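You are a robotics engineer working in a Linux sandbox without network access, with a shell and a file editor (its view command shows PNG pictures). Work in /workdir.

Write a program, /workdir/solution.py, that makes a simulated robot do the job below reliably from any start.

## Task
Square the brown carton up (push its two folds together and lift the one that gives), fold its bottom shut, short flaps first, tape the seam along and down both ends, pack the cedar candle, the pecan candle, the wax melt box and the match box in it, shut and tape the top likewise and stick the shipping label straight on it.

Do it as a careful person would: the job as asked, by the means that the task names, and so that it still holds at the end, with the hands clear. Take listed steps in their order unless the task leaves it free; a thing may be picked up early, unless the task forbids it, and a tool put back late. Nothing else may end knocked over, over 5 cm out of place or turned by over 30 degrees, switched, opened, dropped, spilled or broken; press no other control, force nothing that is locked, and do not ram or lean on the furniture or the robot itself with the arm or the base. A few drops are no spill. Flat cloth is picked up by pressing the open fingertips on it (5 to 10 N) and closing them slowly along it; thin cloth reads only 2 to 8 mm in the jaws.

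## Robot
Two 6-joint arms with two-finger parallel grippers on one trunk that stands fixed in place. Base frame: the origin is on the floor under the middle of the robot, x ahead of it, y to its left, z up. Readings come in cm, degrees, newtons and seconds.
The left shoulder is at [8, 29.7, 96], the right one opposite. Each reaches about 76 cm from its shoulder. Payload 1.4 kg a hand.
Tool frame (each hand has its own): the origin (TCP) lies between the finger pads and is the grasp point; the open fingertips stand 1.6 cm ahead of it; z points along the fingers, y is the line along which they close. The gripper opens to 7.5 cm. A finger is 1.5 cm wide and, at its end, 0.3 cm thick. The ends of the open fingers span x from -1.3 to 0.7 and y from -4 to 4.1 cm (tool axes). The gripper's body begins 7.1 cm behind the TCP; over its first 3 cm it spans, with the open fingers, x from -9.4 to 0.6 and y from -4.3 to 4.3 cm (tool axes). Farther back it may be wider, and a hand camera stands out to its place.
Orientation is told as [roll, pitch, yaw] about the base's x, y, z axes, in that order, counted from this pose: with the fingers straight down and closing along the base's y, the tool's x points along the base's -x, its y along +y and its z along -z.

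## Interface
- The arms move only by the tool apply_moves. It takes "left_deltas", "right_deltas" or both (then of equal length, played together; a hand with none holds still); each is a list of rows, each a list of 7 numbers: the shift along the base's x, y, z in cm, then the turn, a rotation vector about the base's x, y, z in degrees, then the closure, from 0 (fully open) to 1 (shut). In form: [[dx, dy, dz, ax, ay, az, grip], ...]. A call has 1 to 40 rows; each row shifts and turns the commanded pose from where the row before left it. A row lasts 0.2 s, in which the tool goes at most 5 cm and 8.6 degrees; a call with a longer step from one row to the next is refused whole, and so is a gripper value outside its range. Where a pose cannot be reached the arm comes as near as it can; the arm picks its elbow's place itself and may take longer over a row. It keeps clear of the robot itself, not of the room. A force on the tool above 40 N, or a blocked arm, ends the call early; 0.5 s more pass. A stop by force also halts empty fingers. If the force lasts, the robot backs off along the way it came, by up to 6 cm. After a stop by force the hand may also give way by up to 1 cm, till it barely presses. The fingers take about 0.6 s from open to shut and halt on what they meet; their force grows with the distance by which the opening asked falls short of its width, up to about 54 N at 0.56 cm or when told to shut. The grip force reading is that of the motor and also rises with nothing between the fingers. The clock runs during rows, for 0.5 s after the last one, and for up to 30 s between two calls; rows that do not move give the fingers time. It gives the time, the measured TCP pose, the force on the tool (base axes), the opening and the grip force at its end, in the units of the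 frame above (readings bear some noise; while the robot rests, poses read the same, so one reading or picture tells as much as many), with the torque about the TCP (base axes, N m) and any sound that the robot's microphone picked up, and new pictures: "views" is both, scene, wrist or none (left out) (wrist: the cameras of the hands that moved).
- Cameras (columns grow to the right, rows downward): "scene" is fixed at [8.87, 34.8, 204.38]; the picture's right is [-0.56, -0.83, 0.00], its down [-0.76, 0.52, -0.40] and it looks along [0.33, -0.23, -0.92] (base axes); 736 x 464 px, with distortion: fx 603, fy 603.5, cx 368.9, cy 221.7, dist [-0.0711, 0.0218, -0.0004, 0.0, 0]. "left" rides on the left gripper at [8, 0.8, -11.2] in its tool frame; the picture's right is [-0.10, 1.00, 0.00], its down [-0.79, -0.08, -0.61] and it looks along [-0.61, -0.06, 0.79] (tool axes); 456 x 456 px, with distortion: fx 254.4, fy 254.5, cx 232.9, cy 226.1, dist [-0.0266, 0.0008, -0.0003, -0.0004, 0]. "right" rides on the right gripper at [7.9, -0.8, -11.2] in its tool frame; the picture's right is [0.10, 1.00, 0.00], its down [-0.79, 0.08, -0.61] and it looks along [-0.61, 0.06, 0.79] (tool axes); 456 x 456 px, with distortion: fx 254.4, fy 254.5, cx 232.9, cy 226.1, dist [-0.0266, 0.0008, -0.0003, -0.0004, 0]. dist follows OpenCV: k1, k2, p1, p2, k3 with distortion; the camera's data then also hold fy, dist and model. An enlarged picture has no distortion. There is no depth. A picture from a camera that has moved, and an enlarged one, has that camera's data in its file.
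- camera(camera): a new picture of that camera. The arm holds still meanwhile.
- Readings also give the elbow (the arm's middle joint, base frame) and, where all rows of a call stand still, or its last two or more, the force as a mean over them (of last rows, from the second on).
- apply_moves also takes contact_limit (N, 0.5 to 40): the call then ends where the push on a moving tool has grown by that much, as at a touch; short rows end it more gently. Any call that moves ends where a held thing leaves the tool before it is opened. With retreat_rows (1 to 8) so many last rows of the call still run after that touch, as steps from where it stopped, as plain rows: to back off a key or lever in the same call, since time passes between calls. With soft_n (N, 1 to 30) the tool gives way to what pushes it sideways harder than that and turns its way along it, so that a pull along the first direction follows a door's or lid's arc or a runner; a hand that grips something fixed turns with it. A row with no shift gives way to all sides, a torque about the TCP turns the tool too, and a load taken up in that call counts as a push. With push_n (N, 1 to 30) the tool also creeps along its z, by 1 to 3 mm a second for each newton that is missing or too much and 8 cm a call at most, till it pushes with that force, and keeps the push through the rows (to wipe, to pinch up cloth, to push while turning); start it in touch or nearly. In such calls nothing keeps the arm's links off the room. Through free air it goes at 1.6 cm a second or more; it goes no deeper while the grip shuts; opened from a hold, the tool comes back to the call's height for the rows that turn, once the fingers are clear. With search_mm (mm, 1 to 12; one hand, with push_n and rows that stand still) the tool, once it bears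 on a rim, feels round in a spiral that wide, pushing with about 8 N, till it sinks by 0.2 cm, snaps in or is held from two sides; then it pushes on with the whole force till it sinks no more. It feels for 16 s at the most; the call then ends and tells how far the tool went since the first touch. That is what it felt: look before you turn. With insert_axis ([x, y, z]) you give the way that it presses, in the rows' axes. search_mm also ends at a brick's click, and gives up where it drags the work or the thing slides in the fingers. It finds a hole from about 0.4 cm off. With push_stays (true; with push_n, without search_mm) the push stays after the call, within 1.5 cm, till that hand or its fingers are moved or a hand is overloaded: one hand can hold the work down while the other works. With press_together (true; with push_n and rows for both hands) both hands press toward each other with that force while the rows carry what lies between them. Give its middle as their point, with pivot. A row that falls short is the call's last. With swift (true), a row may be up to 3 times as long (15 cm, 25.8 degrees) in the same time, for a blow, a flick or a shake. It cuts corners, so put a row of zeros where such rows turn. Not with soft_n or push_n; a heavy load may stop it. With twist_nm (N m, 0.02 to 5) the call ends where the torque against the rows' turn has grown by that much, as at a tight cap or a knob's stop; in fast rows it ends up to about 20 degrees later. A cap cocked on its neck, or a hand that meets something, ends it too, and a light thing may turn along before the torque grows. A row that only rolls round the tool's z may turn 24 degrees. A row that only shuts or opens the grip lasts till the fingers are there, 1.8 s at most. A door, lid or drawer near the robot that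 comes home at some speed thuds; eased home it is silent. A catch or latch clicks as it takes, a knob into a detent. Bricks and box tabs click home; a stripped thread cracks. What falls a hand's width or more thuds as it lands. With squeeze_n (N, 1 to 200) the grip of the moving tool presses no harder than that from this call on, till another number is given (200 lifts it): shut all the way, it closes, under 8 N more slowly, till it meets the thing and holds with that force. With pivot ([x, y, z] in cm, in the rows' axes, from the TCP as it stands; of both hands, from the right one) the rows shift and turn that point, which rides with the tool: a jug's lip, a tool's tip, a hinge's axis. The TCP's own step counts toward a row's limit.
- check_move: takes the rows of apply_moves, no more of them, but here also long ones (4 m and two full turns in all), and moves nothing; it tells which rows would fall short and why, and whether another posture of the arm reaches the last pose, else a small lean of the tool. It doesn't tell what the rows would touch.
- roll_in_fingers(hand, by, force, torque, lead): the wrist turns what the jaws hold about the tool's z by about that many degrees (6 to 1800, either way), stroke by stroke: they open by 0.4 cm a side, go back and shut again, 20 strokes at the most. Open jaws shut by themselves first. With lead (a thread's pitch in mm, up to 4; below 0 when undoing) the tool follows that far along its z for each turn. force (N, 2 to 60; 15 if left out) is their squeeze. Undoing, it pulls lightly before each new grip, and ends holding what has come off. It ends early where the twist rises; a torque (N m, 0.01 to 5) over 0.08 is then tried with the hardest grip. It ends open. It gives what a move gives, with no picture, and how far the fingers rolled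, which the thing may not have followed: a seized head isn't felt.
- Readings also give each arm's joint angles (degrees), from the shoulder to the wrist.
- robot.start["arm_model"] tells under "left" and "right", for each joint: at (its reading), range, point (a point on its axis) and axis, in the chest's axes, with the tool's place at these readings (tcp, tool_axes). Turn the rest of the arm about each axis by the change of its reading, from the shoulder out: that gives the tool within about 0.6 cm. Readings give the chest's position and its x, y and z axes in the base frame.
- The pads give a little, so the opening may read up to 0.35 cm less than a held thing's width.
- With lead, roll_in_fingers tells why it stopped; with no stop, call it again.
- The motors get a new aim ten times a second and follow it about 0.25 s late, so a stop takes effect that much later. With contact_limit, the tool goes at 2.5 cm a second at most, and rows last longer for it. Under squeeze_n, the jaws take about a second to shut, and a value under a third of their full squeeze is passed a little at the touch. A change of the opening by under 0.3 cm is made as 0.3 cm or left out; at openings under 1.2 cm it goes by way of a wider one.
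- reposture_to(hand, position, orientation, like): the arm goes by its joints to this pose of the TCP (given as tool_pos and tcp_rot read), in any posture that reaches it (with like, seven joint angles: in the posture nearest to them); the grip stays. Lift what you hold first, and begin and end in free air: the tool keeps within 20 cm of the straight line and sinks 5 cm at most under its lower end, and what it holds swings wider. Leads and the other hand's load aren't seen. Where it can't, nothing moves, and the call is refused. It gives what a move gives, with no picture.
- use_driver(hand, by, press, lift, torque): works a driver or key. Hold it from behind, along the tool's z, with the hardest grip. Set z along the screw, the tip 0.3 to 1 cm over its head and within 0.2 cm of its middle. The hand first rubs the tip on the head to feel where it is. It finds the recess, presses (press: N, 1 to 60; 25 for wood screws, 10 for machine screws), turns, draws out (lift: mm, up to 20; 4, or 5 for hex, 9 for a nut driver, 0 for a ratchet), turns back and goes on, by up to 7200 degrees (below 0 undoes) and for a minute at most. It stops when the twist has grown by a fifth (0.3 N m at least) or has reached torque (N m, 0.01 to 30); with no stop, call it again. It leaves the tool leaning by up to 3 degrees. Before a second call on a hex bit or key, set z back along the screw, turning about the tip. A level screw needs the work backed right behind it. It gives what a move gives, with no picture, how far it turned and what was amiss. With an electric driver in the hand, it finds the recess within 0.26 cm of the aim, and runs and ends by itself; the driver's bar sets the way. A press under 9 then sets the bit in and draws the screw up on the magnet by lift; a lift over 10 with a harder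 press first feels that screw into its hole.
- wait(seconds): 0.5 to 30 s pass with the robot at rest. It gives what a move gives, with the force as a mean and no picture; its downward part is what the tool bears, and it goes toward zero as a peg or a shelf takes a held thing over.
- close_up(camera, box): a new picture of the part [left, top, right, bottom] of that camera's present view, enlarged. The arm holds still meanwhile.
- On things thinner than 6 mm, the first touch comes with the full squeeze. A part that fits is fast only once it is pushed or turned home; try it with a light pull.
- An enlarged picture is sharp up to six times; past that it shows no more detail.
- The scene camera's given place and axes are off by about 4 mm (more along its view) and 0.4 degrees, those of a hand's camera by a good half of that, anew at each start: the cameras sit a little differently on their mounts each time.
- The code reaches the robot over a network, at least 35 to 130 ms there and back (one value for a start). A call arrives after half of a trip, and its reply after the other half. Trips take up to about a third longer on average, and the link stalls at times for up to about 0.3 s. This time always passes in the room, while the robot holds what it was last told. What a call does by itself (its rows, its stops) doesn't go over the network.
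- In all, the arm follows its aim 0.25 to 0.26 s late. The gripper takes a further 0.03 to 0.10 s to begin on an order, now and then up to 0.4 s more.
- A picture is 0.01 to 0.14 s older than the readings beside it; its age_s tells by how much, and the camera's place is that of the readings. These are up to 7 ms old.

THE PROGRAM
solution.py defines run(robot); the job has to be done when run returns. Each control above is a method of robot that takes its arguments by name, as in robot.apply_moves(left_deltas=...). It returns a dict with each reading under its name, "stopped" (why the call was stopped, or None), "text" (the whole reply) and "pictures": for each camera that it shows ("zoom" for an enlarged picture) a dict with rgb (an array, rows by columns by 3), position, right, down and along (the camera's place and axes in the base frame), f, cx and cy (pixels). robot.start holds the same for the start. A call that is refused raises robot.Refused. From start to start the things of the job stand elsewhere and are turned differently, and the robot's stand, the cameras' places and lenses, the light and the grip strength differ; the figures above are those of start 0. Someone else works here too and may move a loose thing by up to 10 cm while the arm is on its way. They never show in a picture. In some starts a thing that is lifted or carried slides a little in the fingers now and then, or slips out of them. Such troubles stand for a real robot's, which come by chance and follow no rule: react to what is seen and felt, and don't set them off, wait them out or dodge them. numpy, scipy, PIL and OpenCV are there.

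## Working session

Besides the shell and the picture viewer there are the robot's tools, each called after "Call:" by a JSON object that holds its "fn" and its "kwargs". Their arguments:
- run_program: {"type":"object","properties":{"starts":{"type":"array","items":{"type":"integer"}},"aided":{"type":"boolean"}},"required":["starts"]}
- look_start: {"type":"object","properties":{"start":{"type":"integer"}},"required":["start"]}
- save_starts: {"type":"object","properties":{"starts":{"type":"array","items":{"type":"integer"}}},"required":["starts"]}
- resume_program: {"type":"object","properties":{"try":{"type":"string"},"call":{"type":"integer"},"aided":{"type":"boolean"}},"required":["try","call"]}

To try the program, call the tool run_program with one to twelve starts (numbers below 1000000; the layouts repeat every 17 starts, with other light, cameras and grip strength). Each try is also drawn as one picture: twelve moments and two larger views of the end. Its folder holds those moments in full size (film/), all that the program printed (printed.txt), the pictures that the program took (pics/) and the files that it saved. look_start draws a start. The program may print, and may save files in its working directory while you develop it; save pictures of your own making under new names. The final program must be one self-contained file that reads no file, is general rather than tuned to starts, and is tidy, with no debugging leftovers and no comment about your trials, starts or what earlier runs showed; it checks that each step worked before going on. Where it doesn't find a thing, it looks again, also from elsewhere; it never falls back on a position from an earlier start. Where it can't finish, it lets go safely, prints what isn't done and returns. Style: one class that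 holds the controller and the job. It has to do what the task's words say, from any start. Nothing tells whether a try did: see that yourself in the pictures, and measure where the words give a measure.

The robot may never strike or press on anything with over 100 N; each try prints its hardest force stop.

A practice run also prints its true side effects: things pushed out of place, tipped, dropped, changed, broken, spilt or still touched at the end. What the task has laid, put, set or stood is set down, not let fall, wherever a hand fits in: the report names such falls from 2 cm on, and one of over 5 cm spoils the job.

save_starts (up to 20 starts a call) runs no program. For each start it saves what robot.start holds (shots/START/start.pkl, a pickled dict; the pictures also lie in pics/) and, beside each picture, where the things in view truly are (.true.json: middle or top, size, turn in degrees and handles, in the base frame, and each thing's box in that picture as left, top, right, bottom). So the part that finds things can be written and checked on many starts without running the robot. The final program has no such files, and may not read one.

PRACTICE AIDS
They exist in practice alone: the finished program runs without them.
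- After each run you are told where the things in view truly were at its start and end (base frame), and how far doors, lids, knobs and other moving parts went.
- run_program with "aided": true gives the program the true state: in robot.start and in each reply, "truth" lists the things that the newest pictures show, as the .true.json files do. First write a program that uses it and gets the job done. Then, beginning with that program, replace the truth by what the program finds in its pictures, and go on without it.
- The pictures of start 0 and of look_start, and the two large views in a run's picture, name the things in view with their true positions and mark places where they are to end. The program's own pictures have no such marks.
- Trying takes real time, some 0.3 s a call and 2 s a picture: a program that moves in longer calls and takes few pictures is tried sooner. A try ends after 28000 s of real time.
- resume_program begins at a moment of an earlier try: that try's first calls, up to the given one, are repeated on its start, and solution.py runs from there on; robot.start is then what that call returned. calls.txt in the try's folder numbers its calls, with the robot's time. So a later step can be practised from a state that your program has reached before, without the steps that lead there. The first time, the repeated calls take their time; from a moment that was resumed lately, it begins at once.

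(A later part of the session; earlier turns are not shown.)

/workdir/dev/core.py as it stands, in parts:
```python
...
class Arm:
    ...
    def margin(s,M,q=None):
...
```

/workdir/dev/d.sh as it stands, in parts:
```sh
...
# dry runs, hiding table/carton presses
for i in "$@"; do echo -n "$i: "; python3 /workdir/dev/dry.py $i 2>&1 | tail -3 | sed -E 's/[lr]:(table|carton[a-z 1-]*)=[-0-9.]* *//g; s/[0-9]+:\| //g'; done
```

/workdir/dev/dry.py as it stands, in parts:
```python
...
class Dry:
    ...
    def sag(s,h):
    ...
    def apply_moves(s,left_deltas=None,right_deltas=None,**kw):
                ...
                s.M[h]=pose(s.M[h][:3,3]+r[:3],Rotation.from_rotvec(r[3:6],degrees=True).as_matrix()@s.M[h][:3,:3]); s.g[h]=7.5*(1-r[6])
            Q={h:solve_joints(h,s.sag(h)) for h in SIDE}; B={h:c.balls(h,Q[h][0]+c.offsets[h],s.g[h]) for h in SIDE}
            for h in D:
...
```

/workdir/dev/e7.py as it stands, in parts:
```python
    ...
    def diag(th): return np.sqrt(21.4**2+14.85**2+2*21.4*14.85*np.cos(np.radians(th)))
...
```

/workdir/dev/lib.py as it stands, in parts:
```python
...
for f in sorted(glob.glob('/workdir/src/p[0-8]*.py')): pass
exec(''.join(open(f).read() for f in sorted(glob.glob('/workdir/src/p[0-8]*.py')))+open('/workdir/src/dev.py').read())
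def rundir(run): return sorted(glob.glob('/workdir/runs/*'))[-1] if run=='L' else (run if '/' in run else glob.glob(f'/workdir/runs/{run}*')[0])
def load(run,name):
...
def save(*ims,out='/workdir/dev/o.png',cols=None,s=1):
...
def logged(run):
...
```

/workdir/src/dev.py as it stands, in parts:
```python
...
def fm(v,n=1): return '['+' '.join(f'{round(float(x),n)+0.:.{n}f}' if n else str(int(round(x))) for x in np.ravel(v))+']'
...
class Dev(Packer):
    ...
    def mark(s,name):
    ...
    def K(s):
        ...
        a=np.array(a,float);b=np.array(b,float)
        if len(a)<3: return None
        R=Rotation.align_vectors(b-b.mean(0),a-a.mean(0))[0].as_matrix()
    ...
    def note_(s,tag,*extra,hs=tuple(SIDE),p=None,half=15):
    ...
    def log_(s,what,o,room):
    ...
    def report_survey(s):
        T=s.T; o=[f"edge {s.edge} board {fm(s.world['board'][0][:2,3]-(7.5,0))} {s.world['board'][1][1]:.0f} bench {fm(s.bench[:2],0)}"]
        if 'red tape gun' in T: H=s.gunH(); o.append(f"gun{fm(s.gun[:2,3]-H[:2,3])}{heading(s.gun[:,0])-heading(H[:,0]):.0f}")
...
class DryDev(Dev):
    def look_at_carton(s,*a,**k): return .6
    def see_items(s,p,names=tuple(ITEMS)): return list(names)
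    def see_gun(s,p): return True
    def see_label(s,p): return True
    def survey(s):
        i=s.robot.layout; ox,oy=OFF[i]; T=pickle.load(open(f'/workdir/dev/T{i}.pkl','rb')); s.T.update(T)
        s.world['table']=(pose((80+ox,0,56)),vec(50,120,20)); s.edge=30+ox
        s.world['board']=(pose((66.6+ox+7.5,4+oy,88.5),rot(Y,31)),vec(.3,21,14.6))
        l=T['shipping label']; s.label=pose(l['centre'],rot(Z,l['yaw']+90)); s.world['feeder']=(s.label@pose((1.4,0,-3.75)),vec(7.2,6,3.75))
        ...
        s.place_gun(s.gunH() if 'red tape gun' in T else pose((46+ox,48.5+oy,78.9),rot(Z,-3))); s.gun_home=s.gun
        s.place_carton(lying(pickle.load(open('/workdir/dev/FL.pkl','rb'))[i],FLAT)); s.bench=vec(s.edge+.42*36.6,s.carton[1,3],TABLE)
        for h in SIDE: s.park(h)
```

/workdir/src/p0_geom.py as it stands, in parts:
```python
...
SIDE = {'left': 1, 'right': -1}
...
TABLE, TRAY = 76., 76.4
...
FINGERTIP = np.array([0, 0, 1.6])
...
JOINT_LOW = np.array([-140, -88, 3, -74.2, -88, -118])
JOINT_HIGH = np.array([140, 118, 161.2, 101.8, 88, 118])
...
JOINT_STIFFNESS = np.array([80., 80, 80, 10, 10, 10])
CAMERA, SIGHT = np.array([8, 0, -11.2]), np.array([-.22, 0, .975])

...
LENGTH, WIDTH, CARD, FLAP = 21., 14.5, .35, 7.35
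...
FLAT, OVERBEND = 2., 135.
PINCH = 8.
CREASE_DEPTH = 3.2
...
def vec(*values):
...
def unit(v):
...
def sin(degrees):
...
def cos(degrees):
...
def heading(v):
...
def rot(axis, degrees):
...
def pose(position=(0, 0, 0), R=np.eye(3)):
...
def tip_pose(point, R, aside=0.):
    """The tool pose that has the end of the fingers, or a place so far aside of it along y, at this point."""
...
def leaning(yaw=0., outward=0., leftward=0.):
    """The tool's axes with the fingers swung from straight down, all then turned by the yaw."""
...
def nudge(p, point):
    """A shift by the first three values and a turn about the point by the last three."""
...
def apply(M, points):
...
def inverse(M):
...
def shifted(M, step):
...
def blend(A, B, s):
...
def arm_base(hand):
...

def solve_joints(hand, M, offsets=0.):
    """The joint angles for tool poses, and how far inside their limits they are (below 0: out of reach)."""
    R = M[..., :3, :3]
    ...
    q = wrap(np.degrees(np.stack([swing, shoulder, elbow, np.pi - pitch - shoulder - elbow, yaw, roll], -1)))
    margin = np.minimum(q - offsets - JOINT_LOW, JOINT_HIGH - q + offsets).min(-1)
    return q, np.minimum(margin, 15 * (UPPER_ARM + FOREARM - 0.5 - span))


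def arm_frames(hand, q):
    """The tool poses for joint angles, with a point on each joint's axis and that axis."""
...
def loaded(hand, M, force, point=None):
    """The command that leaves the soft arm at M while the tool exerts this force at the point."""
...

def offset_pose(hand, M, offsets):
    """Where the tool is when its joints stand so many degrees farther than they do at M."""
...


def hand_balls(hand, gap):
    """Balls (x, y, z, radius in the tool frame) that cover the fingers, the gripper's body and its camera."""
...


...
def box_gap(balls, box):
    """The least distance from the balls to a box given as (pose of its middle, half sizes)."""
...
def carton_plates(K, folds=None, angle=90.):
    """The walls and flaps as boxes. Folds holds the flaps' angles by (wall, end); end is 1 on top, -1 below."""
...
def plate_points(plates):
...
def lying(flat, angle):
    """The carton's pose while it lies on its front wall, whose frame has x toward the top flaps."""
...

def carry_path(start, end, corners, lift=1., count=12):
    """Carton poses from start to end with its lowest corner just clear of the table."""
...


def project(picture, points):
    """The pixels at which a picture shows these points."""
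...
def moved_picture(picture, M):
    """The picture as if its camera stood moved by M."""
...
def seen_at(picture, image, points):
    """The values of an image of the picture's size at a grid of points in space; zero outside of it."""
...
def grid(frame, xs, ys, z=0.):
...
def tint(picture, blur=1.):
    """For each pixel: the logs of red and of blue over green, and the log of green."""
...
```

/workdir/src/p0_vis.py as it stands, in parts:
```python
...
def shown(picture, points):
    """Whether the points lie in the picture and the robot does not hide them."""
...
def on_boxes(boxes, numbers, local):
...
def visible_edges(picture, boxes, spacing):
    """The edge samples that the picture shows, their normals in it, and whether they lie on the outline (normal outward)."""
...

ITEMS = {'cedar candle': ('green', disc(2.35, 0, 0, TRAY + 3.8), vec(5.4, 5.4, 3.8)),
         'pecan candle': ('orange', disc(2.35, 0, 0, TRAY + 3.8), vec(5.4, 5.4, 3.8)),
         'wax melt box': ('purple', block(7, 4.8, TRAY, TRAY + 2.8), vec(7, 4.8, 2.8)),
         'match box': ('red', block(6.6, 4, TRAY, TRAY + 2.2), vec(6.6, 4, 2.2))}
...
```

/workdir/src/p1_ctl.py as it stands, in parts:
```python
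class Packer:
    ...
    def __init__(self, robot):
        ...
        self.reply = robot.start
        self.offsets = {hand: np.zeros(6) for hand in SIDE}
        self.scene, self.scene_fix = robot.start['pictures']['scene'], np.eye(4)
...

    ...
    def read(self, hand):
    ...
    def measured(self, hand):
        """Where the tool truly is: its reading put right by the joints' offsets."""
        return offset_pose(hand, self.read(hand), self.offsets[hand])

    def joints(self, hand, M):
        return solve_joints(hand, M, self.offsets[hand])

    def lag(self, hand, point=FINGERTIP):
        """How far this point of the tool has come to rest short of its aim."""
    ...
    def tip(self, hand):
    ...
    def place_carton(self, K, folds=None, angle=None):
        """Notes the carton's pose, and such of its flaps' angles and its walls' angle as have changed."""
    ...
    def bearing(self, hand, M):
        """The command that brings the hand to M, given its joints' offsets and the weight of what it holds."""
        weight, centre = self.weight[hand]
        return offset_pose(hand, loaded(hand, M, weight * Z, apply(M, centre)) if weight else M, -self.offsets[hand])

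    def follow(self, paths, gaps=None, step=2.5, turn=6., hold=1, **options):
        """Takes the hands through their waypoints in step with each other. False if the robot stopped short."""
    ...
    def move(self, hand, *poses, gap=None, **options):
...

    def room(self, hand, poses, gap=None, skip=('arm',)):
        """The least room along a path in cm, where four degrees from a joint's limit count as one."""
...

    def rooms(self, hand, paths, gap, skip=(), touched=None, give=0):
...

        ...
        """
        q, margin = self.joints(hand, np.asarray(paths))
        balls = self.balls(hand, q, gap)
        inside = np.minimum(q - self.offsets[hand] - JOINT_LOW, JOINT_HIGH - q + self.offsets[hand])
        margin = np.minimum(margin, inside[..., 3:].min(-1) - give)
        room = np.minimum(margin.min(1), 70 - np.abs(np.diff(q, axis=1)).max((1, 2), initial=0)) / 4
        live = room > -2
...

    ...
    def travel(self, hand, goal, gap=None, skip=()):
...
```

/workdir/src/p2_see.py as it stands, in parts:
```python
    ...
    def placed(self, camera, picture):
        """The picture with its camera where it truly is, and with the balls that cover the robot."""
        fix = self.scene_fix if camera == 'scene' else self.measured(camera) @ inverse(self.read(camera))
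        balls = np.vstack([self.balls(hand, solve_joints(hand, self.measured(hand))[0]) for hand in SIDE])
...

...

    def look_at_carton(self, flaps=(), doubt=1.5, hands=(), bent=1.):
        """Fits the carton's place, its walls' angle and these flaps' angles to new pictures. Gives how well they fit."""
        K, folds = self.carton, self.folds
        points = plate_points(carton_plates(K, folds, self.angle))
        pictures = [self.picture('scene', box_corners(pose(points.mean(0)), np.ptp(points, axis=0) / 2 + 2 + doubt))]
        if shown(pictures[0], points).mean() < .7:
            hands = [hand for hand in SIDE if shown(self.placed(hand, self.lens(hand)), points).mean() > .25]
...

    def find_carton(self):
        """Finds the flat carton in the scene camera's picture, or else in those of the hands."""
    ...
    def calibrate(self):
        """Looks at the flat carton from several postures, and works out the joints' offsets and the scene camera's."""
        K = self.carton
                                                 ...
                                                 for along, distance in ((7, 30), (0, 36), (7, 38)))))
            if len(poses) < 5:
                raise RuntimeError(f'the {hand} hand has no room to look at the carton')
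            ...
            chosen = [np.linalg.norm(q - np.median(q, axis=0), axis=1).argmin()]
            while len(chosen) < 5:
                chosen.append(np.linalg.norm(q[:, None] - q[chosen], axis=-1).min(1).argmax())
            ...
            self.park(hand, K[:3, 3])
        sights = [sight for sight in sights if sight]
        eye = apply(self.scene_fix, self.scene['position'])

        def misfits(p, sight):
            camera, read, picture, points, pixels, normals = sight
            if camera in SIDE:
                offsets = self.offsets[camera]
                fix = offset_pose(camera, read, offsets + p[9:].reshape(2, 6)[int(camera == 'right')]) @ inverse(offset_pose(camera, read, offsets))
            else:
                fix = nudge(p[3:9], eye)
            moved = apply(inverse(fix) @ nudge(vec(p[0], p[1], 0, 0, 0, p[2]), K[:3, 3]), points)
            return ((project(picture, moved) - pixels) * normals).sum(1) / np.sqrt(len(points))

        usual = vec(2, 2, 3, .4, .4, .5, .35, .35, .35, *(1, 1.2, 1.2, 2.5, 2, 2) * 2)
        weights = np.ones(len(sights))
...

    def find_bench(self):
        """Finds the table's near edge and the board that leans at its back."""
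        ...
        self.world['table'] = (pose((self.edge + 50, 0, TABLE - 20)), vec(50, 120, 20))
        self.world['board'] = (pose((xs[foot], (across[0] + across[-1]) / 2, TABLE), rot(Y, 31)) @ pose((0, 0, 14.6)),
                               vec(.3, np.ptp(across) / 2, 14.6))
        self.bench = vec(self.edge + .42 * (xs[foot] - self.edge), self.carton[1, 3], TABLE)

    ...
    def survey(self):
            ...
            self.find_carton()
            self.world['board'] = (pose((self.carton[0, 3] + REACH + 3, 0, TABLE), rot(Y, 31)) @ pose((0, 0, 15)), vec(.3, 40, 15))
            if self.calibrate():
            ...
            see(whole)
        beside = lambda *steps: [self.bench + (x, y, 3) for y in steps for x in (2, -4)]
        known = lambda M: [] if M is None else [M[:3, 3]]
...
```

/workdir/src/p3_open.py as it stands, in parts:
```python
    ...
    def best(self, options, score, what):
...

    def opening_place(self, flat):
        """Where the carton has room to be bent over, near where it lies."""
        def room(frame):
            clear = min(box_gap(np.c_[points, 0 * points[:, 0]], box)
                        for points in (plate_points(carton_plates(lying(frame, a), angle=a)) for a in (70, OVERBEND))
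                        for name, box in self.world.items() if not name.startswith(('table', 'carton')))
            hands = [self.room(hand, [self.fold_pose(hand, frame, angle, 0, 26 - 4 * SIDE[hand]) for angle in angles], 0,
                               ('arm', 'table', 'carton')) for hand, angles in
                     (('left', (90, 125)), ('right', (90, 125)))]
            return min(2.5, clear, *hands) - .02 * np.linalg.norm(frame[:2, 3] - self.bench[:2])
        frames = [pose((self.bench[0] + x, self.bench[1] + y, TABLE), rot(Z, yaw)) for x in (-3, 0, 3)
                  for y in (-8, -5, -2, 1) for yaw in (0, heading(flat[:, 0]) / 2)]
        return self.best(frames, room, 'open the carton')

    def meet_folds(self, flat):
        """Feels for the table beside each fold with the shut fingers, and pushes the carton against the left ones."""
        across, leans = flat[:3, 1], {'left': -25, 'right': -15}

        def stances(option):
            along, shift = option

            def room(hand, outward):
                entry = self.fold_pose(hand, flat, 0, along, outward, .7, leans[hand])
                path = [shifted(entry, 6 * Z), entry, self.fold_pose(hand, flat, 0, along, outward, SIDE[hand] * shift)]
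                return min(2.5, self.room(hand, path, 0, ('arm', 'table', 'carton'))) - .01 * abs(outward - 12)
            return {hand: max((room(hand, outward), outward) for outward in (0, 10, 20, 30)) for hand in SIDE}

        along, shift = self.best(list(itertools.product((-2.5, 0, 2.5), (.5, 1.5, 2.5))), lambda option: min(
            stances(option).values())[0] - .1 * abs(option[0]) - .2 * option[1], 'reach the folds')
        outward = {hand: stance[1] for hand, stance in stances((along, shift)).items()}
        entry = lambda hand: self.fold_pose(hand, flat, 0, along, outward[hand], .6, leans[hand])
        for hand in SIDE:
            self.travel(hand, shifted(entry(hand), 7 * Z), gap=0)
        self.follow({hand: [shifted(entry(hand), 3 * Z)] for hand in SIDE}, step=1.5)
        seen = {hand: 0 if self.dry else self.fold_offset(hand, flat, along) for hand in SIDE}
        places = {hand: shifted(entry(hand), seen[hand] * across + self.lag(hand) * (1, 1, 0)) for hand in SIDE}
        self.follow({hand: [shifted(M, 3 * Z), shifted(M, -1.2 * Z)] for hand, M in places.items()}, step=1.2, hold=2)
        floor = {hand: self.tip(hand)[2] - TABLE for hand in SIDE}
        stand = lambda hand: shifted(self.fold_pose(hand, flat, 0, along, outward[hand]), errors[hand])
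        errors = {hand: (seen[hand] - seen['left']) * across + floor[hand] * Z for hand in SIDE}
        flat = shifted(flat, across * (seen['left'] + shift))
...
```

```bash
cd /workdir; cat > dev/cal6.py <<'E'
exec(open('/workdir/dev/lib.py').read())
base,out=pickle.load(open('/workdir/dev/cal2.pkl','rb')); obs=[]; K0=vec(45.9,-4.3,76.7)
def tool(h,M,p): return nudge(np.r_[p[12:17],0],arm_base(h))@offset_pose(h,M,p[:6])
def cf(p): return nudge(vec(p[0],p[1],0,0,0,p[2]),K0)
def lin(h,M,pic,pts,nr):
    f=lambda p:(project(pic,apply(M@inverse(tool(h,M,p[3:])@nudge(p[9:15],CAMERA))@cf(p),pts))*nr).sum(1)
    return np.array([(f(e*.01)-f(0*e))/.01 for e in np.eye(20)]).T
for h,M,q,pic,p,ql,n,lk,balls,aim in out:
    pic['balls']=balls; E=nudge(p,M[:3,3]); bx=[(inverse(E)@A,hf) for A,hf in base]; nn,l,nr,o=visible_edges(pic,bx,.7); pts=on_boxes(base,nn,l)
    d=((project(pic,on_boxes(bx,nn,l))-project(pic,pts))*nr).sum(1); J=lin(h,M,pic,pts,nr); F=np.zeros((len(d),37)); F[:,:3]=J[:,:3]; k=3+17*(h=='right'); F[:,k:k+17]=J[:,3:]; obs.append((h,F,d,J[:,3:9],M))
def solve(idx,px,play,prior,c0=np.zeros(3)):
    A=np.diag(1/prior**2); b=np.zeros(37); b[:3]=c0/prior[:3]**2
    for i in idx:
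        h,F,d,Jq,M=obs[i]; w=1/(px**2*len(d)/8); Jq=Jq*play
        W=lambda v: w*v-w*Jq@np.linalg.solve(np.eye(6)+w*Jq.T@Jq,w*Jq.T@v)
        A+=F.T@W(F); b+=F.T@W(d)
    return np.linalg.solve(A,b)
rng=np.random.default_rng(0); arm=[1,1,1,2.5,2,2,.2,.2,.25,.25,.25,.25,.8,.8,.5,.6,.6]
ref=solve(range(44),.6,.15,np.r_[.01,.01,.01,arm,arm]); print(fm(ref[3:20]),fm(ref[20:]),np.mean([np.sqrt(np.mean((o[1]@ref-o[2])**2)) for o in obs]))
work=[(h,tip_pose(vec(x,y*SIDE[h],z),leaning(0,o,-SIDE[h]*l)@rot(Z,r))) for h in SIDE for x,y,z,o,l,r in ((45,10,77,20,25,0),(50,5,97,40,30,60),(40,-3,90,30,45,-70),(50,30,78,15,0,30),(45,0,88,20,0,0))]
def tips(x): return np.array([apply(inverse(cf(x))@tool(h,M,x[3+17*(h=='right'):]),FINGERTIP) for h,M in work])
print('raw',fm(np.linalg.norm(tips(0*ref)-tips(ref),axis=1)))
for n,px,play,sc in ((5,.6,.2,1),(5,.6,.1,1),(5,1,.2,1),(5,.6,.2,.5),(5,.6,.2,1e-3),(3,.6,.2,1),(7,.6,.2,1),(10,.6,.2,1)):
    a=np.array(arm)*np.r_[np.ones(12),[sc]*5]; R=[];C=[];Tp=[]
    for t in range(30):
        idx=[*rng.choice(22,n,False),*(22+rng.choice(22,n,False))]; x=solve(idx,px,play,np.r_[.6,.6,.4,a,a],rng.normal(size=3)*(.6,.6,.4))
        R.append(np.mean([np.sqrt(np.mean((o[1]@x-o[2])**2)) for i,o in enumerate(obs) if i not in idx])); C.append(x[:3]); Tp.append(np.linalg.norm(tips(x)-tips(ref),axis=1))
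    print(n,px,play,sc,'held-out px',f'{np.mean(R):.2f}','carton',fm(np.mean(C,0),2),fm(np.std(C,0),2),'tips',fm(np.mean(Tp,0),2))
E
python3 dev/cal6.py
```

```text
[0.4 0.6 0.4 -0.5 -0.8 2.4 -0.1 0.2 0.1 0.1 -0.1 0.0 0.0 -0.1 -0.6 -0.4 -1.0] [0.4 -0.1 -0.3 -3.3 -0.5 -0.9 0.1 -0.2 -0.2 -0.2 0.0 0.1 -1.6 0.1 0.0 -0.9 -0.5] 1.0692517562174868
raw [0.4 0.4 0.5 0.4 0.5 0.8 1.7 1.6 0.8 1.2]
5 0.6 0.2 1 held-out px 1.70 carton [0.45 0.02 0.04] [0.33 0.31 0.28] tips [0.21 0.20 0.20 0.28 0.19 0.15 0.20 0.24 0.17 0.24]
5 0.6 0.1 1 held-out px 1.70 carton [0.46 0.01 0.01] [0.28 0.39 0.29] tips [0.23 0.21 0.21 0.31 0.21 0.19 0.19 0.24 0.19 0.22]
5 1 0.2 1 held-out px 1.60 carton [0.27 -0.05 0.06] [0.25 0.32 0.28] tips [0.17 0.20 0.21 0.25 0.17 0.16 0.21 0.27 0.16 0.27]
5 0.6 0.2 0.5 held-out px 1.83 carton [0.76 0.17 0.37] [0.23 0.20 0.24] tips [0.24 0.25 0.27 0.36 0.19 0.18 0.26 0.33 0.26 0.29]
5 0.6 0.2 0.001 held-out px 2.31 carton [0.90 0.40 0.84] [0.19 0.20 0.27] tips [0.34 0.35 0.41 0.48 0.27 0.23 0.33 0.37 0.43 0.35]
3 0.6 0.2 1 held-out px 2.15 carton [0.39 -0.11 0.07] [0.29 0.41 0.26] tips [0.29 0.27 0.29 0.41 0.23 0.25 0.31 0.36 0.25 0.36]
7 0.6 0.2 1 held-out px 1.61 carton [0.37 0.04 0.05] [0.26 0.33 0.32] tips [0.21 0.18 0.19 0.29 0.15 0.13 0.16 0.19 0.15 0.19]
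10 0.6 0.2 1 held-out px 1.45 carton [0.43 -0.04 0.09] [0.25 0.33 0.22] tips [0.16 0.16 0.14 0.22 0.14 0.10 0.12 0.15 0.11 0.14]
```

```bash
cd /workdir; python3 - <<'E'
p='src/p0_geom.py'; s=open(p).read()
a=s.index("def offset_pose("); b=s.index("def hand_balls")
s=s[:a]+'''def base_error(hand, errors):
    return nudge(np.r_[errors[12:], 0], arm_base(hand))


def true_pose(hand, read, errors):
    """Where the tool truly is when the arm, which has these errors, reads that pose."""
    return base_error(hand, errors) @ arm_frames(hand, solve_joints(hand, read)[0] + errors[:6])[0]


def read_pose(hand, true, errors):
    return arm_frames(hand, solve_joints(hand, inverse(base_error(hand, errors)) @ true)[0] - errors[:6])[0]


def camera_error(hand, read, errors):
    """The motion that takes the hand's camera from where it is read to where it truly is."""
    return true_pose(hand, read, errors) @ nudge(errors[6:12], CAMERA) @ inverse(read)


'''+s[b:]
s=s.replace("CAMERA, SIGHT =","""# How large the errors usually are. An arm's: six joint offsets, its camera's shift and turn, its base's shift and tilt.
ARM_ERRORS = np.array([1, 1, 1, 2.5, 2, 2, .2, .2, .25, .25, .25, .25, .8, .8, .5, .6, .6])
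SCENE_ERRORS = np.array([.4, .4, .5, .35, .35, .35])
JOINT_PLAY = .2
CAMERA, SIGHT =""")
s=s.replace('''def solve_joints(hand, M, offsets=0.):
    """The joint angles for tool poses, and how far inside their limits they are (below 0: out of reach)."""''','''def solve_joints(hand, M, offsets=0., give=0.):
    """The joint angles for tool poses, and how far inside their limits they are (below 0: out of reach).

    Give: the degrees that the wrist's joints have to keep in hand in order to press.
    """''').replace("margin = np.minimum(q - offsets - JOINT_LOW, JOINT_HIGH - q + offsets).min(-1)","margin = (np.minimum(q - offsets - JOINT_LOW, JOINT_HIGH - q + offsets) - give * (np.arange(6) > 2)).min(-1)")
open(p,'w').write(s)
p='src/p1_ctl.py'; s=open(p).read()
s=s.replace("self.offsets = {hand: np.zeros(6) for hand in SIDE}","self.errors = {hand: 0 * ARM_ERRORS for hand in SIDE}")
s=s.replace('''        """Where the tool truly is: its reading put right by the joints' offsets."""
        return offset_pose(hand, self.read(hand), self.offsets[hand])

    def joints(self, hand, M):
        return solve_joints(hand, M, self.offsets[hand])
''','''        return true_pose(hand, self.read(hand), self.errors[hand])

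    def joints(self, hand, M, give=0.):
        errors = self.errors[hand]
        return solve_joints(hand, M)[0], solve_joints(hand, inverse(base_error(hand, errors)) @ M, errors[:6], give)[1]
''')
s=s.replace("return offset_pose(hand, loaded(hand, M, weight * Z, apply(M, centre)) if weight else M, -self.offsets[hand])","return read_pose(hand, loaded(hand, M, weight * Z, apply(M, centre)) if weight else M, self.errors[hand])").replace("given its joints' offsets and","given the arm's errors and")
s=s.replace('''        q, margin = self.joints(hand, np.asarray(paths))
''','''        q, margin = self.joints(hand, np.asarray(paths), give)
''')
a=s.index("        inside = np.minimum(q - self.offsets"); b=s.index("        room = np.minimum(margin.min(1)")
s=s[:a]+s[b:]
open(p,'w').write(s)
p='src/p2_see.py'; s=open(p).read()
s=s.replace("self.measured(camera) @ inverse(self.read(camera))","camera_error(camera, self.read(camera), self.errors[camera])")
s=s.replace("while len(chosen) < 5:","while len(chosen) < 6:").replace("if len(poses) < 5:","if len(poses) < 6:")
a=s.index("        sights = [sight for sight in sights if sight]"); b=s.index("    def find_bench")
s=s[:a]+'''        sights = [sight for sight in sights if sight]
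        p, misfits = solve_errors(sights, K[:3, 3])
        self.log_('calibration', p * 10, misfits)
        if min(sum(sight[0] == hand and misfit < 3.5 for sight, misfit in zip(sights, misfits)) for hand in SIDE) < 3:
            return False
        self.scene_fix = nudge(p[3:9], self.scene['position'])
        for hand, errors in zip(SIDE, p[9:].reshape(2, -1)):
            self.errors[hand], self.aim[hand] = errors, true_pose(hand, self.aim[hand], errors)
        self.place_carton(nudge(vec(p[0], p[1], 0, 0, 0, p[2]), K[:3, 3]) @ K)
        self.overviews = [moved_picture(picture, camera_error(camera, read, self.errors[camera]))
                          for camera, read, picture, *_ in sights if camera in SIDE]
        return True

'''+s[b:]
s=s.replace("and works out the joints' offsets and the scene camera's.","and works out the arms' errors and the cameras'.")
open(p,'w').write(s)
p='src/p0_vis.py'; s=open(p).read()
s=s.replace("\n\nITEMS = {",'''

def solve_errors(sights, middle):
    """From sights of the carton: the errors of its place (3), the scene camera (6) and each arm, and each sight's misfit."""
    usual = np.r_[2, 2, 3, SCENE_ERRORS, ARM_ERRORS, ARM_ERRORS]
    columns = {'scene': np.r_[:9], 'left': np.r_[:3, 9:26], 'right': np.r_[:3, 26:43]}

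    def misfit(sight, p):
        camera, read, picture, points, pixels, normals = sight
        error = camera_error(camera, read, p[3:]) if camera in SIDE else nudge(p[3:], picture['position'])
        moved = apply(inverse(error) @ nudge(vec(p[0], p[1], 0, 0, 0, p[2]), middle), points)
        return ((project(picture, moved) - pixels) * normals).sum(1)

    p, misfits = 0 * usual, np.ones(len(sights))
    for _ in range(4):
        A, b = np.diag(usual ** -2), -p / usual ** 2
        for sight, before in zip(sights, misfits):
            k = columns[sight[0]]
            r = misfit(sight, p[k])
            J = np.array([misfit(sight, p[k] + .01 * step) - r for step in np.eye(len(k))]).T / .01
            play = JOINT_PLAY * J[:, 3:9] * (sight[0] in SIDE)
            weighted = min(1, 2.5 / before) ** 3 * np.linalg.solve(np.eye(len(r)) * len(r) / 8 + play @ play.T, J)
            A[np.ix_(k, k)] += J.T @ weighted
            b[k] -= weighted.T @ r
        p = p + np.linalg.solve(A, b)
        misfits = [np.sqrt(np.mean(misfit(sight, p[columns[sight[0]]]) ** 2)) for sight in sights]
    return p, misfits


ITEMS = {''')
open(p,'w').write(s)
p='dev/dry.py'; s=open(p).read(); s=s.replace("Q[h][0]+c.offsets[h]","solve_joints(h,true_pose(h,s.sag(h),c.errors[h]))[0]"); open(p,'w').write(s)
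p='src/dev.py'; s=open(p).read(); s=s.replace("if len(a)<3: return None","if len(a)<3 or np.linalg.svd(a-a.mean(0))[1][1]<3: return None"); open(p,'w').write(s)
E
python3 - <<'E'
exec(open('/workdir/dev/lib.py').read())
L=logged('054'); P=[r for r in L.values() if 'pic' in r]; print([(r['n'],r['st']['cam']) for r in P])
xs, ys = np.arange(10, 90, .5), -3 + np.arange(-35, 35, .5); points = grid(np.eye(4), xs, ys, TABLE)
pictures=[r['pic'] for r in P[2:14]]
visible = np.array([shown(picture, points) for picture in pictures])
red, blue, light = np.moveaxis([seen_at(picture, tint(picture), points) for picture in pictures], -1, 0)
share = lambda found: (found & visible).sum(0) / np.maximum(visible.sum(0), 1)
brown, white = share(red - blue > .28), share((red - blue < .28) & (light > 4.8))
f=lambda a:cv2.resize((a[::-1,::-1]*255).astype(np.uint8),None,fx=2.8,fy=2.8)
save(f(brown),f(white),*[r['pic']['rgb'] for r in P[-4:-1]],s=.8)
E
```

```text
[(3, 'scene'), (4, 'scene'), (5, 'scene'), (7, 'left'), (9, 'left'), (11, 'left'), (13, 'left'), (15, 'left'), (18, 'right'), (20, 'right'), (22, 'right'), (24, 'right'), (26, 'right'), (28, 'scene'), (29, 'scene'), (31, 'right'), (34, 'left'), (36, 'left'), (37, 'scene')]
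```

View /workdir/dev/o.png

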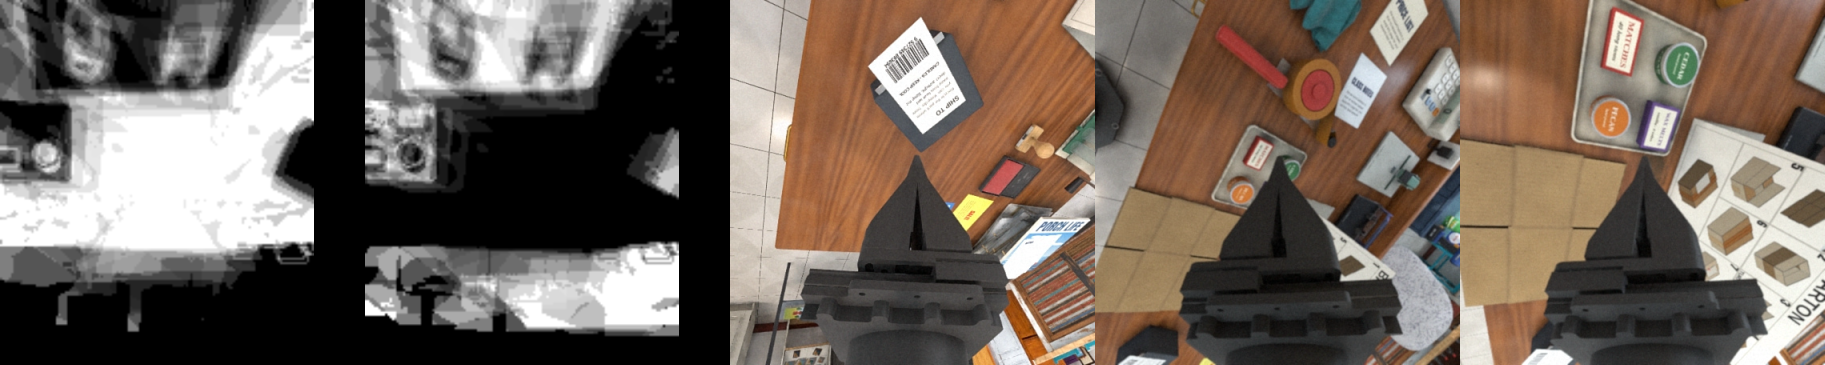

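```bash
cd /workdir; python3 - <<'E'
p='src/p2_see.py'; s=open(p).read()
s=s.replace("""rot(Y, 31)) @ pose((0, 0, 14.6)),
                               vec(.3, np.ptp(across) / 2, 14.6))""","""rot(Y, 35)) @ pose((0, 0, 16)),
                               vec(.3, np.ptp(across) / 2, 16))""").replace("rot(Y, 31)) @ pose((0, 0, 15)), vec(.3, 40, 15))","rot(Y, 35)) @ pose((0, 0, 16)), vec(.3, 40, 16))")
s=s.replace("self.bench = vec(self.edge + .42 * (xs[foot] - self.edge)","self.bench = vec((self.edge + xs[foot]) / 2")
s=s.replace("for x in (2, -4)]","for x in (0, -6)]")
s=s.replace('''    def look_at_carton(self, flaps=(), doubt=1.5, hands=(), bent=1.):
        """Fits the carton's place, its walls' angle and these flaps' angles to new pictures. Gives how well they fit."""
''','''    def look_at_carton(self, flaps=(), doubt=1.5, hands=(), bent=1.):
        """Fits the carton's place, its walls' angle and these flaps' angles to new pictures. Gives how well they fit.

        Doubt: by how many cm it may have moved. Bent: by how many degrees its walls may have.
        """
''')
s=s.replace('''    def find_carton(self):''','''    def carton_moved(self, **options):
        """Looks at the carton again, farther round if need be. True if it is not where it was."""
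        before = self.carton
        if self.look_at_carton(**options) < GOOD_FIT:
            self.carton = before
            self.look_at_carton(**{**options, 'doubt': 12})
        return np.linalg.norm(apply(self.carton, np.diag((10, 7, 7))) - apply(before, np.diag((10, 7, 7))), axis=1).max() > 1.2

    def find_carton(self):''')
open(p,'w').write(s)
p='src/p0_geom.py'; s=open(p).read()
s=s.replace("JOINT_PLAY = .2\n","JOINT_PLAY = .2\nGOOD_FIT = .42\n")
s=s.replace('''def carry_path(''','''def lying_frame(K, angle):
    """The frame of the front wall on which the carton lies."""
    return K @ inverse(lying(np.eye(4), angle))


def carry_path(''')
open(p,'w').write(s)
p='src/dev.py'; s=open(p).read()
s=s.replace("s.world['board']=(pose((66.6+ox+7.5,4+oy,88.5),rot(Y,31)),vec(.3,21,14.6))","s.world['board']=(pose((64.5+ox+9.2,7+oy,89.1),rot(Y,35)),vec(.3,22,16))").replace("s.edge+.42*36.6","s.edge+17.3").replace("-(7.5,0)","-(9.2,0)")
open(p,'w').write(s)

p='src/p3_open.py'; s=open(p).read()
a=s.index("    def opening_place")
s=s[:a]+'''    def opening_place(self, flat):
        """Where the carton has room to be bent over, near where it lies."""
        def room(frame):
            clear = min(self.clear_of(plate_points(carton_plates(lying(frame, a), angle=a))) for a in (70, OVERBEND))
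            hands = [self.room(hand, [self.fold_pose(hand, frame, angle, 0, 26 - 4 * SIDE[hand]) for angle in (90, 125)], 0,
                               ('arm', 'table', 'carton')) for hand in SIDE]
            return min(2.5, clear, *hands) - .03 * np.linalg.norm(frame[:2, 3] - (middle, 0))
        middle = np.clip(44, self.edge + 11, self.bench[0] + 3)
        frames = [pose((middle + x, self.bench[1] + y, TABLE), rot(Z, yaw)) for x in (-3, 0, 3)
                  for y in (-5, -2, 1, 4) for yaw in (0, heading(flat[:, 0]) / 2)]
        return self.best(frames, room, 'open the carton')

    def fold_stances(self, flat):
        """Where along the folds the hands meet them, how far the carton is first pushed left, and how the hands lean."""
        def stances(option):
            along, shift = option

            def room(hand, outward):
                entry = self.fold_pose(hand, flat, 0, along, outward, ENTRY_GAP, ENTRY_LEAN[hand])
                path = [shifted(entry, 6 * Z), entry, self.fold_pose(hand, flat, 0, along, outward, SIDE[hand] * shift)]
                return min(2.5, self.room(hand, path, 0, ('arm', 'table', 'carton'))) - .01 * abs(outward - 12)
            return {hand: max((room(hand, outward), outward) for outward in (0, 10, 20, 30)) for hand in SIDE}

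        along, shift = self.best(list(itertools.product((-2.5, 0, 2.5), (.5, 1.5, 2.5))), lambda option: min(
            stances(option).values())[0] - .1 * abs(option[0]) - .2 * option[1], 'reach the folds')
        return along, shift, {hand: stance[1] for hand, stance in stances((along, shift)).items()}

    def meet_folds(self):
        """Feels for the table beside each fold with the shut fingers, and pushes the carton against the left ones."""
        entry = lambda hand: self.fold_pose(hand, flat, 0, along, outward[hand], ENTRY_GAP, ENTRY_LEAN[hand])
        for _ in range(3):
            flat = lying_frame(self.carton, self.angle)
            along, shift, outward = self.fold_stances(flat)
            for hand in SIDE:
                self.travel(hand, shifted(entry(hand), 7 * Z), gap=0)
            if not self.carton_moved(hands=SIDE, bent=.2):
                break
        flat = lying_frame(self.carton, self.angle)
        across = flat[:3, 1]
        self.follow({hand: [shifted(entry(hand), 3 * Z)] for hand in SIDE}, step=1.5)
        places = {hand: shifted(entry(hand), self.lag(hand) * (1, 1, 0)) for hand in SIDE}
        self.follow({hand: [shifted(M, 3 * Z), shifted(M, -1.2 * Z)] for hand, M in places.items()}, step=1.2, hold=2)
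        floor = {hand: self.tip(hand)[2] - TABLE for hand in SIDE}
        stand = lambda hand: shifted(self.fold_pose(hand, flat, 0, along, outward[hand]), floor[hand] * Z)
        flat = shifted(flat, across * shift)
        if shift > .5:
            self.move('left', shifted(self.aim['left'], 2 * Z), shifted(stand('left'), .8 * Z), step=1)
        for push in (4, 9):
            self.follow({'left': [loaded('left', stand('left'), -(push - 4) * across - 8 * Z)],
                         'right': [loaded('right', stand('right'), push * across - 3 * Z)]}, step=.7, hold=2)
        self.note_('met', list(floor.values()), self.span())
        return flat, along, floor, outward

    def span(self):
        return np.linalg.norm(self.tip('left') - self.tip('right'))

    def raise_walls(self):
        """Pushes the folds together, lifts the right one, and takes the walls past upright."""
        flat, along, floor, outward = self.meet_folds()
        goal = self.opening_place(flat)

        def pushing(angle, push, slid=0., lift=0., drag=0.):
            frame = blend(flat, goal, slid)
            leans = {'left': np.interp(slid, [0, 1], [outward['left'], 22]),
                     'right': np.interp(angle, [15, 75], [outward['right'], 30])}
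            left, right = (shifted(self.fold_pose(hand, frame, angle, along, leans[hand]), floor[hand] * Z) for hand in SIDE)
            force = push * unit(apply(left, FINGERTIP) - apply(right, FINGERTIP))
            extra = drag * unit(goal[:3, 3] - flat[:3, 3]) - np.interp(angle, [75, 90], [6, 0]) * Z
            return loaded('left', left, extra - force * (1, 1, 0)), loaded('right', shifted(right, lift * Z), force)

        def run(*states, **options):
            self.follow(dict(zip(SIDE, zip(*states))), **options)

        if self.gripped(LENGTH + WIDTH + .5, 1.3):
            run(pushing(0, 8), pushing(0, 8, lift=2.2), pushing(0, 30, lift=2.2), step=.8, turn=2, hold=3)
            run(pushing(14, 19), pushing(30, 14), step=.7, turn=2)
            self.note_('30', self.span())
        if not self.gripped(34.3, 1.2) or self.tip('right')[2] < TABLE + 4:
            run(pushing(10, 3), step=1)
            self.follow({hand: [shifted(M, SIDE[hand] * 1.5 * flat[:3, 1] + rise * Z) for rise in (1, 8)]
                         for hand in SIDE for M in [self.measured(hand)]})
            return
        run(*(pushing(angle, push) for angle, push in ((45, 10), (60, 7.5), (75, 6), (85, 5), (95, 4.5))), step=1, turn=3)
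        run(pushing(95, 4.5, .05, drag=2), pushing(95, 4.5, 1, drag=2), step=1, turn=3)
        run(pushing(110, 4.5, 1), pushing(124, 4.5, 1), step=1, turn=3, hold=3)
        self.note_('124')
        run(pushing(110, 2, 1), pushing(95, 1, 1), pushing(80, 0, 1), step=1.5, turn=3)
        across = goal[:3, 1]
        self.follow({'left': [shifted(self.aim['left'], 3 * across), shifted(self.aim['left'], 7 * across + 9 * Z)],
                     'right': [shifted(self.aim['right'], -6 * across), shifted(self.aim['right'], 6 * Z - 7 * across)]})
        self.place_carton(lying(goal, 80), angle=80)

    def gripped(self, span, slack):
        """Whether the two hands' fingertips are so far apart."""
        return abs(self.span() - span) < slack

    def bend_over(self, farthest):
        """Presses on top of the lying carton and takes it over to the farthest angle."""
        angle, flat = self.angle, lying_frame(self.carton, self.angle)
        way, across = np.sign(farthest - angle), flat[:3, 1]

        def on_top(at, press, push=0., lift=0.):
            point = apply(flat, (0, 4 - LENGTH / 2 - WIDTH * cos(at), WIDTH * sin(at) + 2 * CARD + lift))
            return loaded('right', tip_pose(point, leaning(heading(flat[:, 0]), 22, 0)), way * push * across - press * Z)

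        self.travel('right', on_top(angle, 0, lift=4), gap=2)
        self.move('right', on_top(angle, 4, 1), step=1)
        self.move('right', *(on_top(at, np.interp(past, [-15, 0, 30, 60], [6, 9, 8, 6]), np.interp(past, [-15, 10, 40], [2.5, 3, 0]))
                             for at in np.linspace(angle, farthest, 8)[1:] for past in [way * (at - 90)]), step=1, hold=3)
        self.note_('bent')
        self.move('right', *(on_top(90 + part * (farthest - 90), 3 * part) for part in (.75, .5, .25, .1)),
                  on_top(90, 0, lift=4), step=1)
        self.place_carton(lying(flat, 88), angle=88)

    def square_up(self):
        """Opens the flat carton, and bends it so far over that it springs back square."""
        for _ in range(4):
            self.raise_walls()
            self.look_at_carton(doubt=4, bent=10)
            if self.angle > 50:
                break
        else:
            raise RuntimeError('the carton does not open')
        farthest = 124
        for _ in range(4):
            if abs(self.angle - 90) < 2.5:
                return
            farthest = min(farthest + 1.5 * (90 - self.angle), 155) if self.angle < 90 else 72 - 1.5 * (self.angle - 90)
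            self.bend_over(farthest)
            self.look_at_carton(doubt=3, bent=6)
        if abs(self.angle - 90) > 6:
            raise RuntimeError('the carton does not stay square')
'''
open(p,'w').write(s)
p='src/p0_geom.py'; s=open(p).read()
s=s.replace("PINCH = 8.","ENTRY_GAP, ENTRY_LEAN = .7, {'left': -25, 'right': -15}\nPINCH = 8."); open(p,'w').write(s)
p='src/p1_ctl.py'; s=open(p).read()
s=s.replace('''    def room(self, hand''','''    def clear_of(self, points, skip=('table', 'carton')):
        """How near these points, or balls, come to the other things."""
        balls = np.c_[points, 0 * points[:, 0]][:, :4]
        return min(box_gap(balls, box) for name, box in self.world.items() if not name.startswith(skip))

    def room(self, hand''')
open(p,'w').write(s)
p='src/dev.py'; s=open(p).read()
s=s.replace("    def see_gun(s,p): return True\n","    def see_gun(s,p): return True\n    def gripped(s,*a): return True\n    def bend_over(s,f): super().bend_over(f); s.place_carton(s.carton,angle=90)\n")
open(p,'w').write(s)
E
cat > dev/f2.py <<'E'
def experiment(c):
    c.survey(); c.report_survey(); c.mark('survey'); c.pics=True
    c.square_up(); c.mark('open')
E
dev/b.sh dev/f2.py; for i in 1 2 5 8 12 14; do python3 dev/dry.py $i -v | tail -n +3 | cut -c1-900; echo; done
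```

```text
@survey=2 t0 <reach the folds: [-2 0] 0.1> <open the carton: [37.3 -10.0 76.0]0 2.2> 
@open=21 t0 4:l:robot=1.0 | 7:l:robot=1.0 | 8:l:robot=1.0 r:carton back=-0.3 r:carton right=-0.3 l:table=-1.5 r:table=-1.3 l:tray=0.5 | 9:l:table=-3.9 r:table=-1.4 r:carton back=-0.1 r:carton right=-0.4 | 10:l:table=-3.6 r:table=-1.3 r:carton back=-0.5 r:carton right=-0.5 | 11:l:table=-2.4 r:table=-0.8 r:carton back=-0.5 r:carton right=-0.4 l:carton front=-0.4 l:carton front -1=-0.4 l:carton left=-0.4 l:carton left -1=-0.5 l:robot=0.5 | 12:l:robot=0.6 l:carton left -1=-0.4 l:carton left=-0.4 l:carton front=-0.4 l:carton front -1=-0.1 l:table=-0.1 | 13:l:table=-2.2 l:carton front=-0.4 l:carton front -1=-0.5 l:carton left=-0.4 l:carton left -1=-0.4 | 14:l:table=0.2 l:carton front=-0.2 l:carton left=-0.4 l:carton back=0.2 | 15:l:carton back=0.1 l:carton left=-0.5 l:carton front=-0.3 l:table=0.1 | 16:l:table=-3.0 l:carton front=-0.7 l:carton left=-0.8 l:carton left -1=-0.2 l:carton front -1=

@survey=2 t0 <reach the folds: [0 0] -0.6> <open the carton: [43.0 0.0 76.0]0 2.4> 
@open=21 t0 8:r:carton back=-0.3 r:carton right=-0.5 l:table=-1.3 l:item pecan candle=-0.9 l:tray=0.0 r:table=-1.4 r:feeder=0.5 | 9:l:table=-4.7 l:item pecan candle=-2.6 l:tray=-1.6 r:table=-1.7 r:carton back=-0.3 r:carton right=-0.5 l:item wax melt box=-1.4 | 10:l:table=-4.6 l:item pecan candle=-2.4 l:item wax melt box=-1.2 l:tray=-1.6 r:table=-1.5 r:carton back=-0.5 r:carton right=-0.5 l:carton front=0.1 l:carton left=0.3 | 11:l:table=-3.6 l:item pecan candle=-1.8 l:item wax melt box=-0.7 l:tray=-1.1 l:carton front=-0.7 l:carton left=-0.8 r:table=-0.3 r:carton back=-0.5 r:carton right=-0.4 l:carton left -1=-0.4 l:carton front -1=0.0 | 12:l:carton left=-0.6 l:carton left -1=-0.4 l:carton front=-0.5 l:carton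 front -1=0.0 l:table=-1.8 | 13:l:table=-3.2 l:carton front=-0.8 l:carton left=-0.8 l:item pecan candle=-1.9 l:item wax melt box=-0.4 l:tray=-0.6 | 14:l:table=-0.5 l:item pecan candle

@survey=2 t0 <reach the folds: [-2 0] 2.1> <open the carton: [43.0 -3.2 76.0]0 2.4> 
@open=19 t0 6:r:carton back=-0.3 r:carton right=-0.3 l:table=-1.4 r:table=-1.3 | 7:l:table=-4.0 r:table=-1.6 r:carton back=-0.0 r:carton right=-0.3 | 8:l:table=-3.8 r:table=-1.5 r:carton back=-0.3 r:carton right=-0.5 | 9:l:table=-2.8 r:table=-0.9 r:carton back=-0.5 r:carton right=-0.4 l:carton front=-0.5 l:carton front -1=-0.4 l:carton left=-0.5 l:carton left -1=-0.5 | 10:l:carton left -1=-0.5 l:carton front -1=-0.4 l:table=-0.8 l:carton front=-0.2 l:carton left=-0.4 | 11:l:table=-2.5 l:carton front=-0.5 l:carton front -1=-0.5 l:carton left=-0.5 l:carton left -1=-0.4 | 12:l:table=-0.2 l:carton front=-0.4 l:carton left=-0.4 l:carton left -1=-0.4 l:carton front -1=-0.3 | 13:l:table=-0.3 l:carton front -1=-0.4 l:carton left -1=-0.5 l:carton front=0.5 | 14:l:table=-2.9 l:carton front=0.2 l:carton front -1=-0.8 l:carton left=0.2 l:carton left -1=-0.8 | 15:l:table=-2.9 l:carton front=0.5 l:car

@survey=2 t0 <reach the folds: [2 0] 0.0> <open the carton: [37.3 -9.5 76.0]-4 2.2> 
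@open=21 t0 8:r:carton back=-0.2 r:carton right=-0.1 l:table=-1.3 l:tray=-0.0 r:table=-1.2 r:carton back 1=0.3 | 9:l:table=-3.7 l:item pecan candle=-1.2 l:tray=-1.0 r:table=-1.5 r:carton back=0.2 r:carton back 1=0.3 r:carton right=-0.2 r:carton right 1=0.4 | 10:l:table=-3.5 l:item pecan candle=-1.2 l:tray=-0.7 r:table=-1.4 r:carton back=-0.0 r:carton back 1=0.3 r:carton right=-0.5 r:carton right 1=-0.1 | 11:l:table=-2.6 l:item pecan candle=-0.9 l:tray=0.0 l:carton front=-0.5 l:carton left=-0.5 r:table=-1.0 r:carton back=-0.5 r:carton back 1=0.3 r:carton right=-0.5 r:carton right 1=-0.1 | 12:l:carton left=-0.5 l:carton front=-0.4 l:table=-0.7 l:item pecan candle=0.2 | 13:l:table=-2.3 l:item pecan candle=-0.6 l:carton front=-0.5 l:carton left=-0.5 l:tray=0.3 | 14:l:table=0.0 l:carton front=-0.3 l:carton left=-0.4 | 15:l:carton front=-0.4 l:carton left=-0.5 l:table=-0.1 | 16:l:table=-3.1 l:

@survey=2 t0 <reach the folds: [-2 2] 0.8> <open the carton: [44.0 1.6 76.0]0 2.5> 
@open=21 t0 7:r:carton back=-0.3 r:carton right=-0.4 l:table=-1.3 r:table=-1.4 | 8:l:table=-0.6 | 9:l:table=-3.0 r:table=-1.9 r:carton back=-0.2 r:carton right=-0.5 r:carton back -1=0.3 l:item wax melt box=-0.1 r:carton right -1=0.4 | 10:l:table=-2.8 l:item wax melt box=0.0 r:table=-1.8 r:carton back=-0.3 r:carton back -1=0.4 r:carton right=-0.5 r:carton right -1=0.5 | 11:l:table=-1.9 r:table=-1.0 r:carton back=-0.5 r:carton right=-0.5 l:carton front=-0.4 l:carton left=-0.4 l:carton left -1=-0.1 l:carton front -1=0.3 | 12:l:carton left=-0.4 l:carton left -1=-0.0 l:carton front=-0.4 l:table=-0.2 l:carton front -1=0.5 | 13:l:table=-1.8 l:carton front=-0.3 l:carton left=0.1 l:carton left -1=0.4 | 14:l:table=-0.0 l:carton front=-0.2 l:carton left=-0.4 | 15:l:table=-0.4 l:carton front=-0.4 l:carton left=-0.5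 | 16:l:table=-2.8 l:carton front=-0.6 l:carton left=-0.7 | 17:l:table=-2.8 l:carton f

@survey=2 t0 <reach the folds: [0 0] 0.2> <open the carton: [37.3 -8.6 76.0]0 2.2> 
@open=21 t0 8:r:carton back=-0.2 r:carton right=-0.1 l:table=-1.4 l:tray=-0.2 r:table=-1.2 l:item match box=0.0 | 9:l:table=-3.7 l:item cedar candle=-1.8 l:item match box=-1.2 l:tray=-1.2 r:table=-1.6 r:carton back=0.1 r:carton right=-0.1 | 10:l:table=-3.4 l:item cedar candle=-1.7 l:item match box=-0.9 l:tray=-1.1 r:table=-1.6 r:carton back=0.2 r:carton right=-0.3 | 11:l:table=-2.1 l:item cedar candle=-0.9 l:item match box=-0.1 l:tray=-0.1 r:table=-1.2 r:carton back=-0.3 r:carton right=-0.5 l:carton front=-0.4 l:carton left=-0.5 | 12:l:carton left=-0.4 l:carton front=-0.0 l:table=0.3 | 13:l:table=-1.9 l:carton front=-0.5 l:carton left=-0.5 l:item cedar candle=-0.6 l:item match box=0.1 l:tray=0.1 | 14:l:table=0.3 l:carton front=-0.1 l:carton left=-0.4 | 15:l:carton front=-0.4 l:carton left=-0.4 l:table=0.0 | 16:l:table=-3.0 l:carton front=-0.7 l:carton left=-0.7 | 17:l:table=-3.0 l:carton
```

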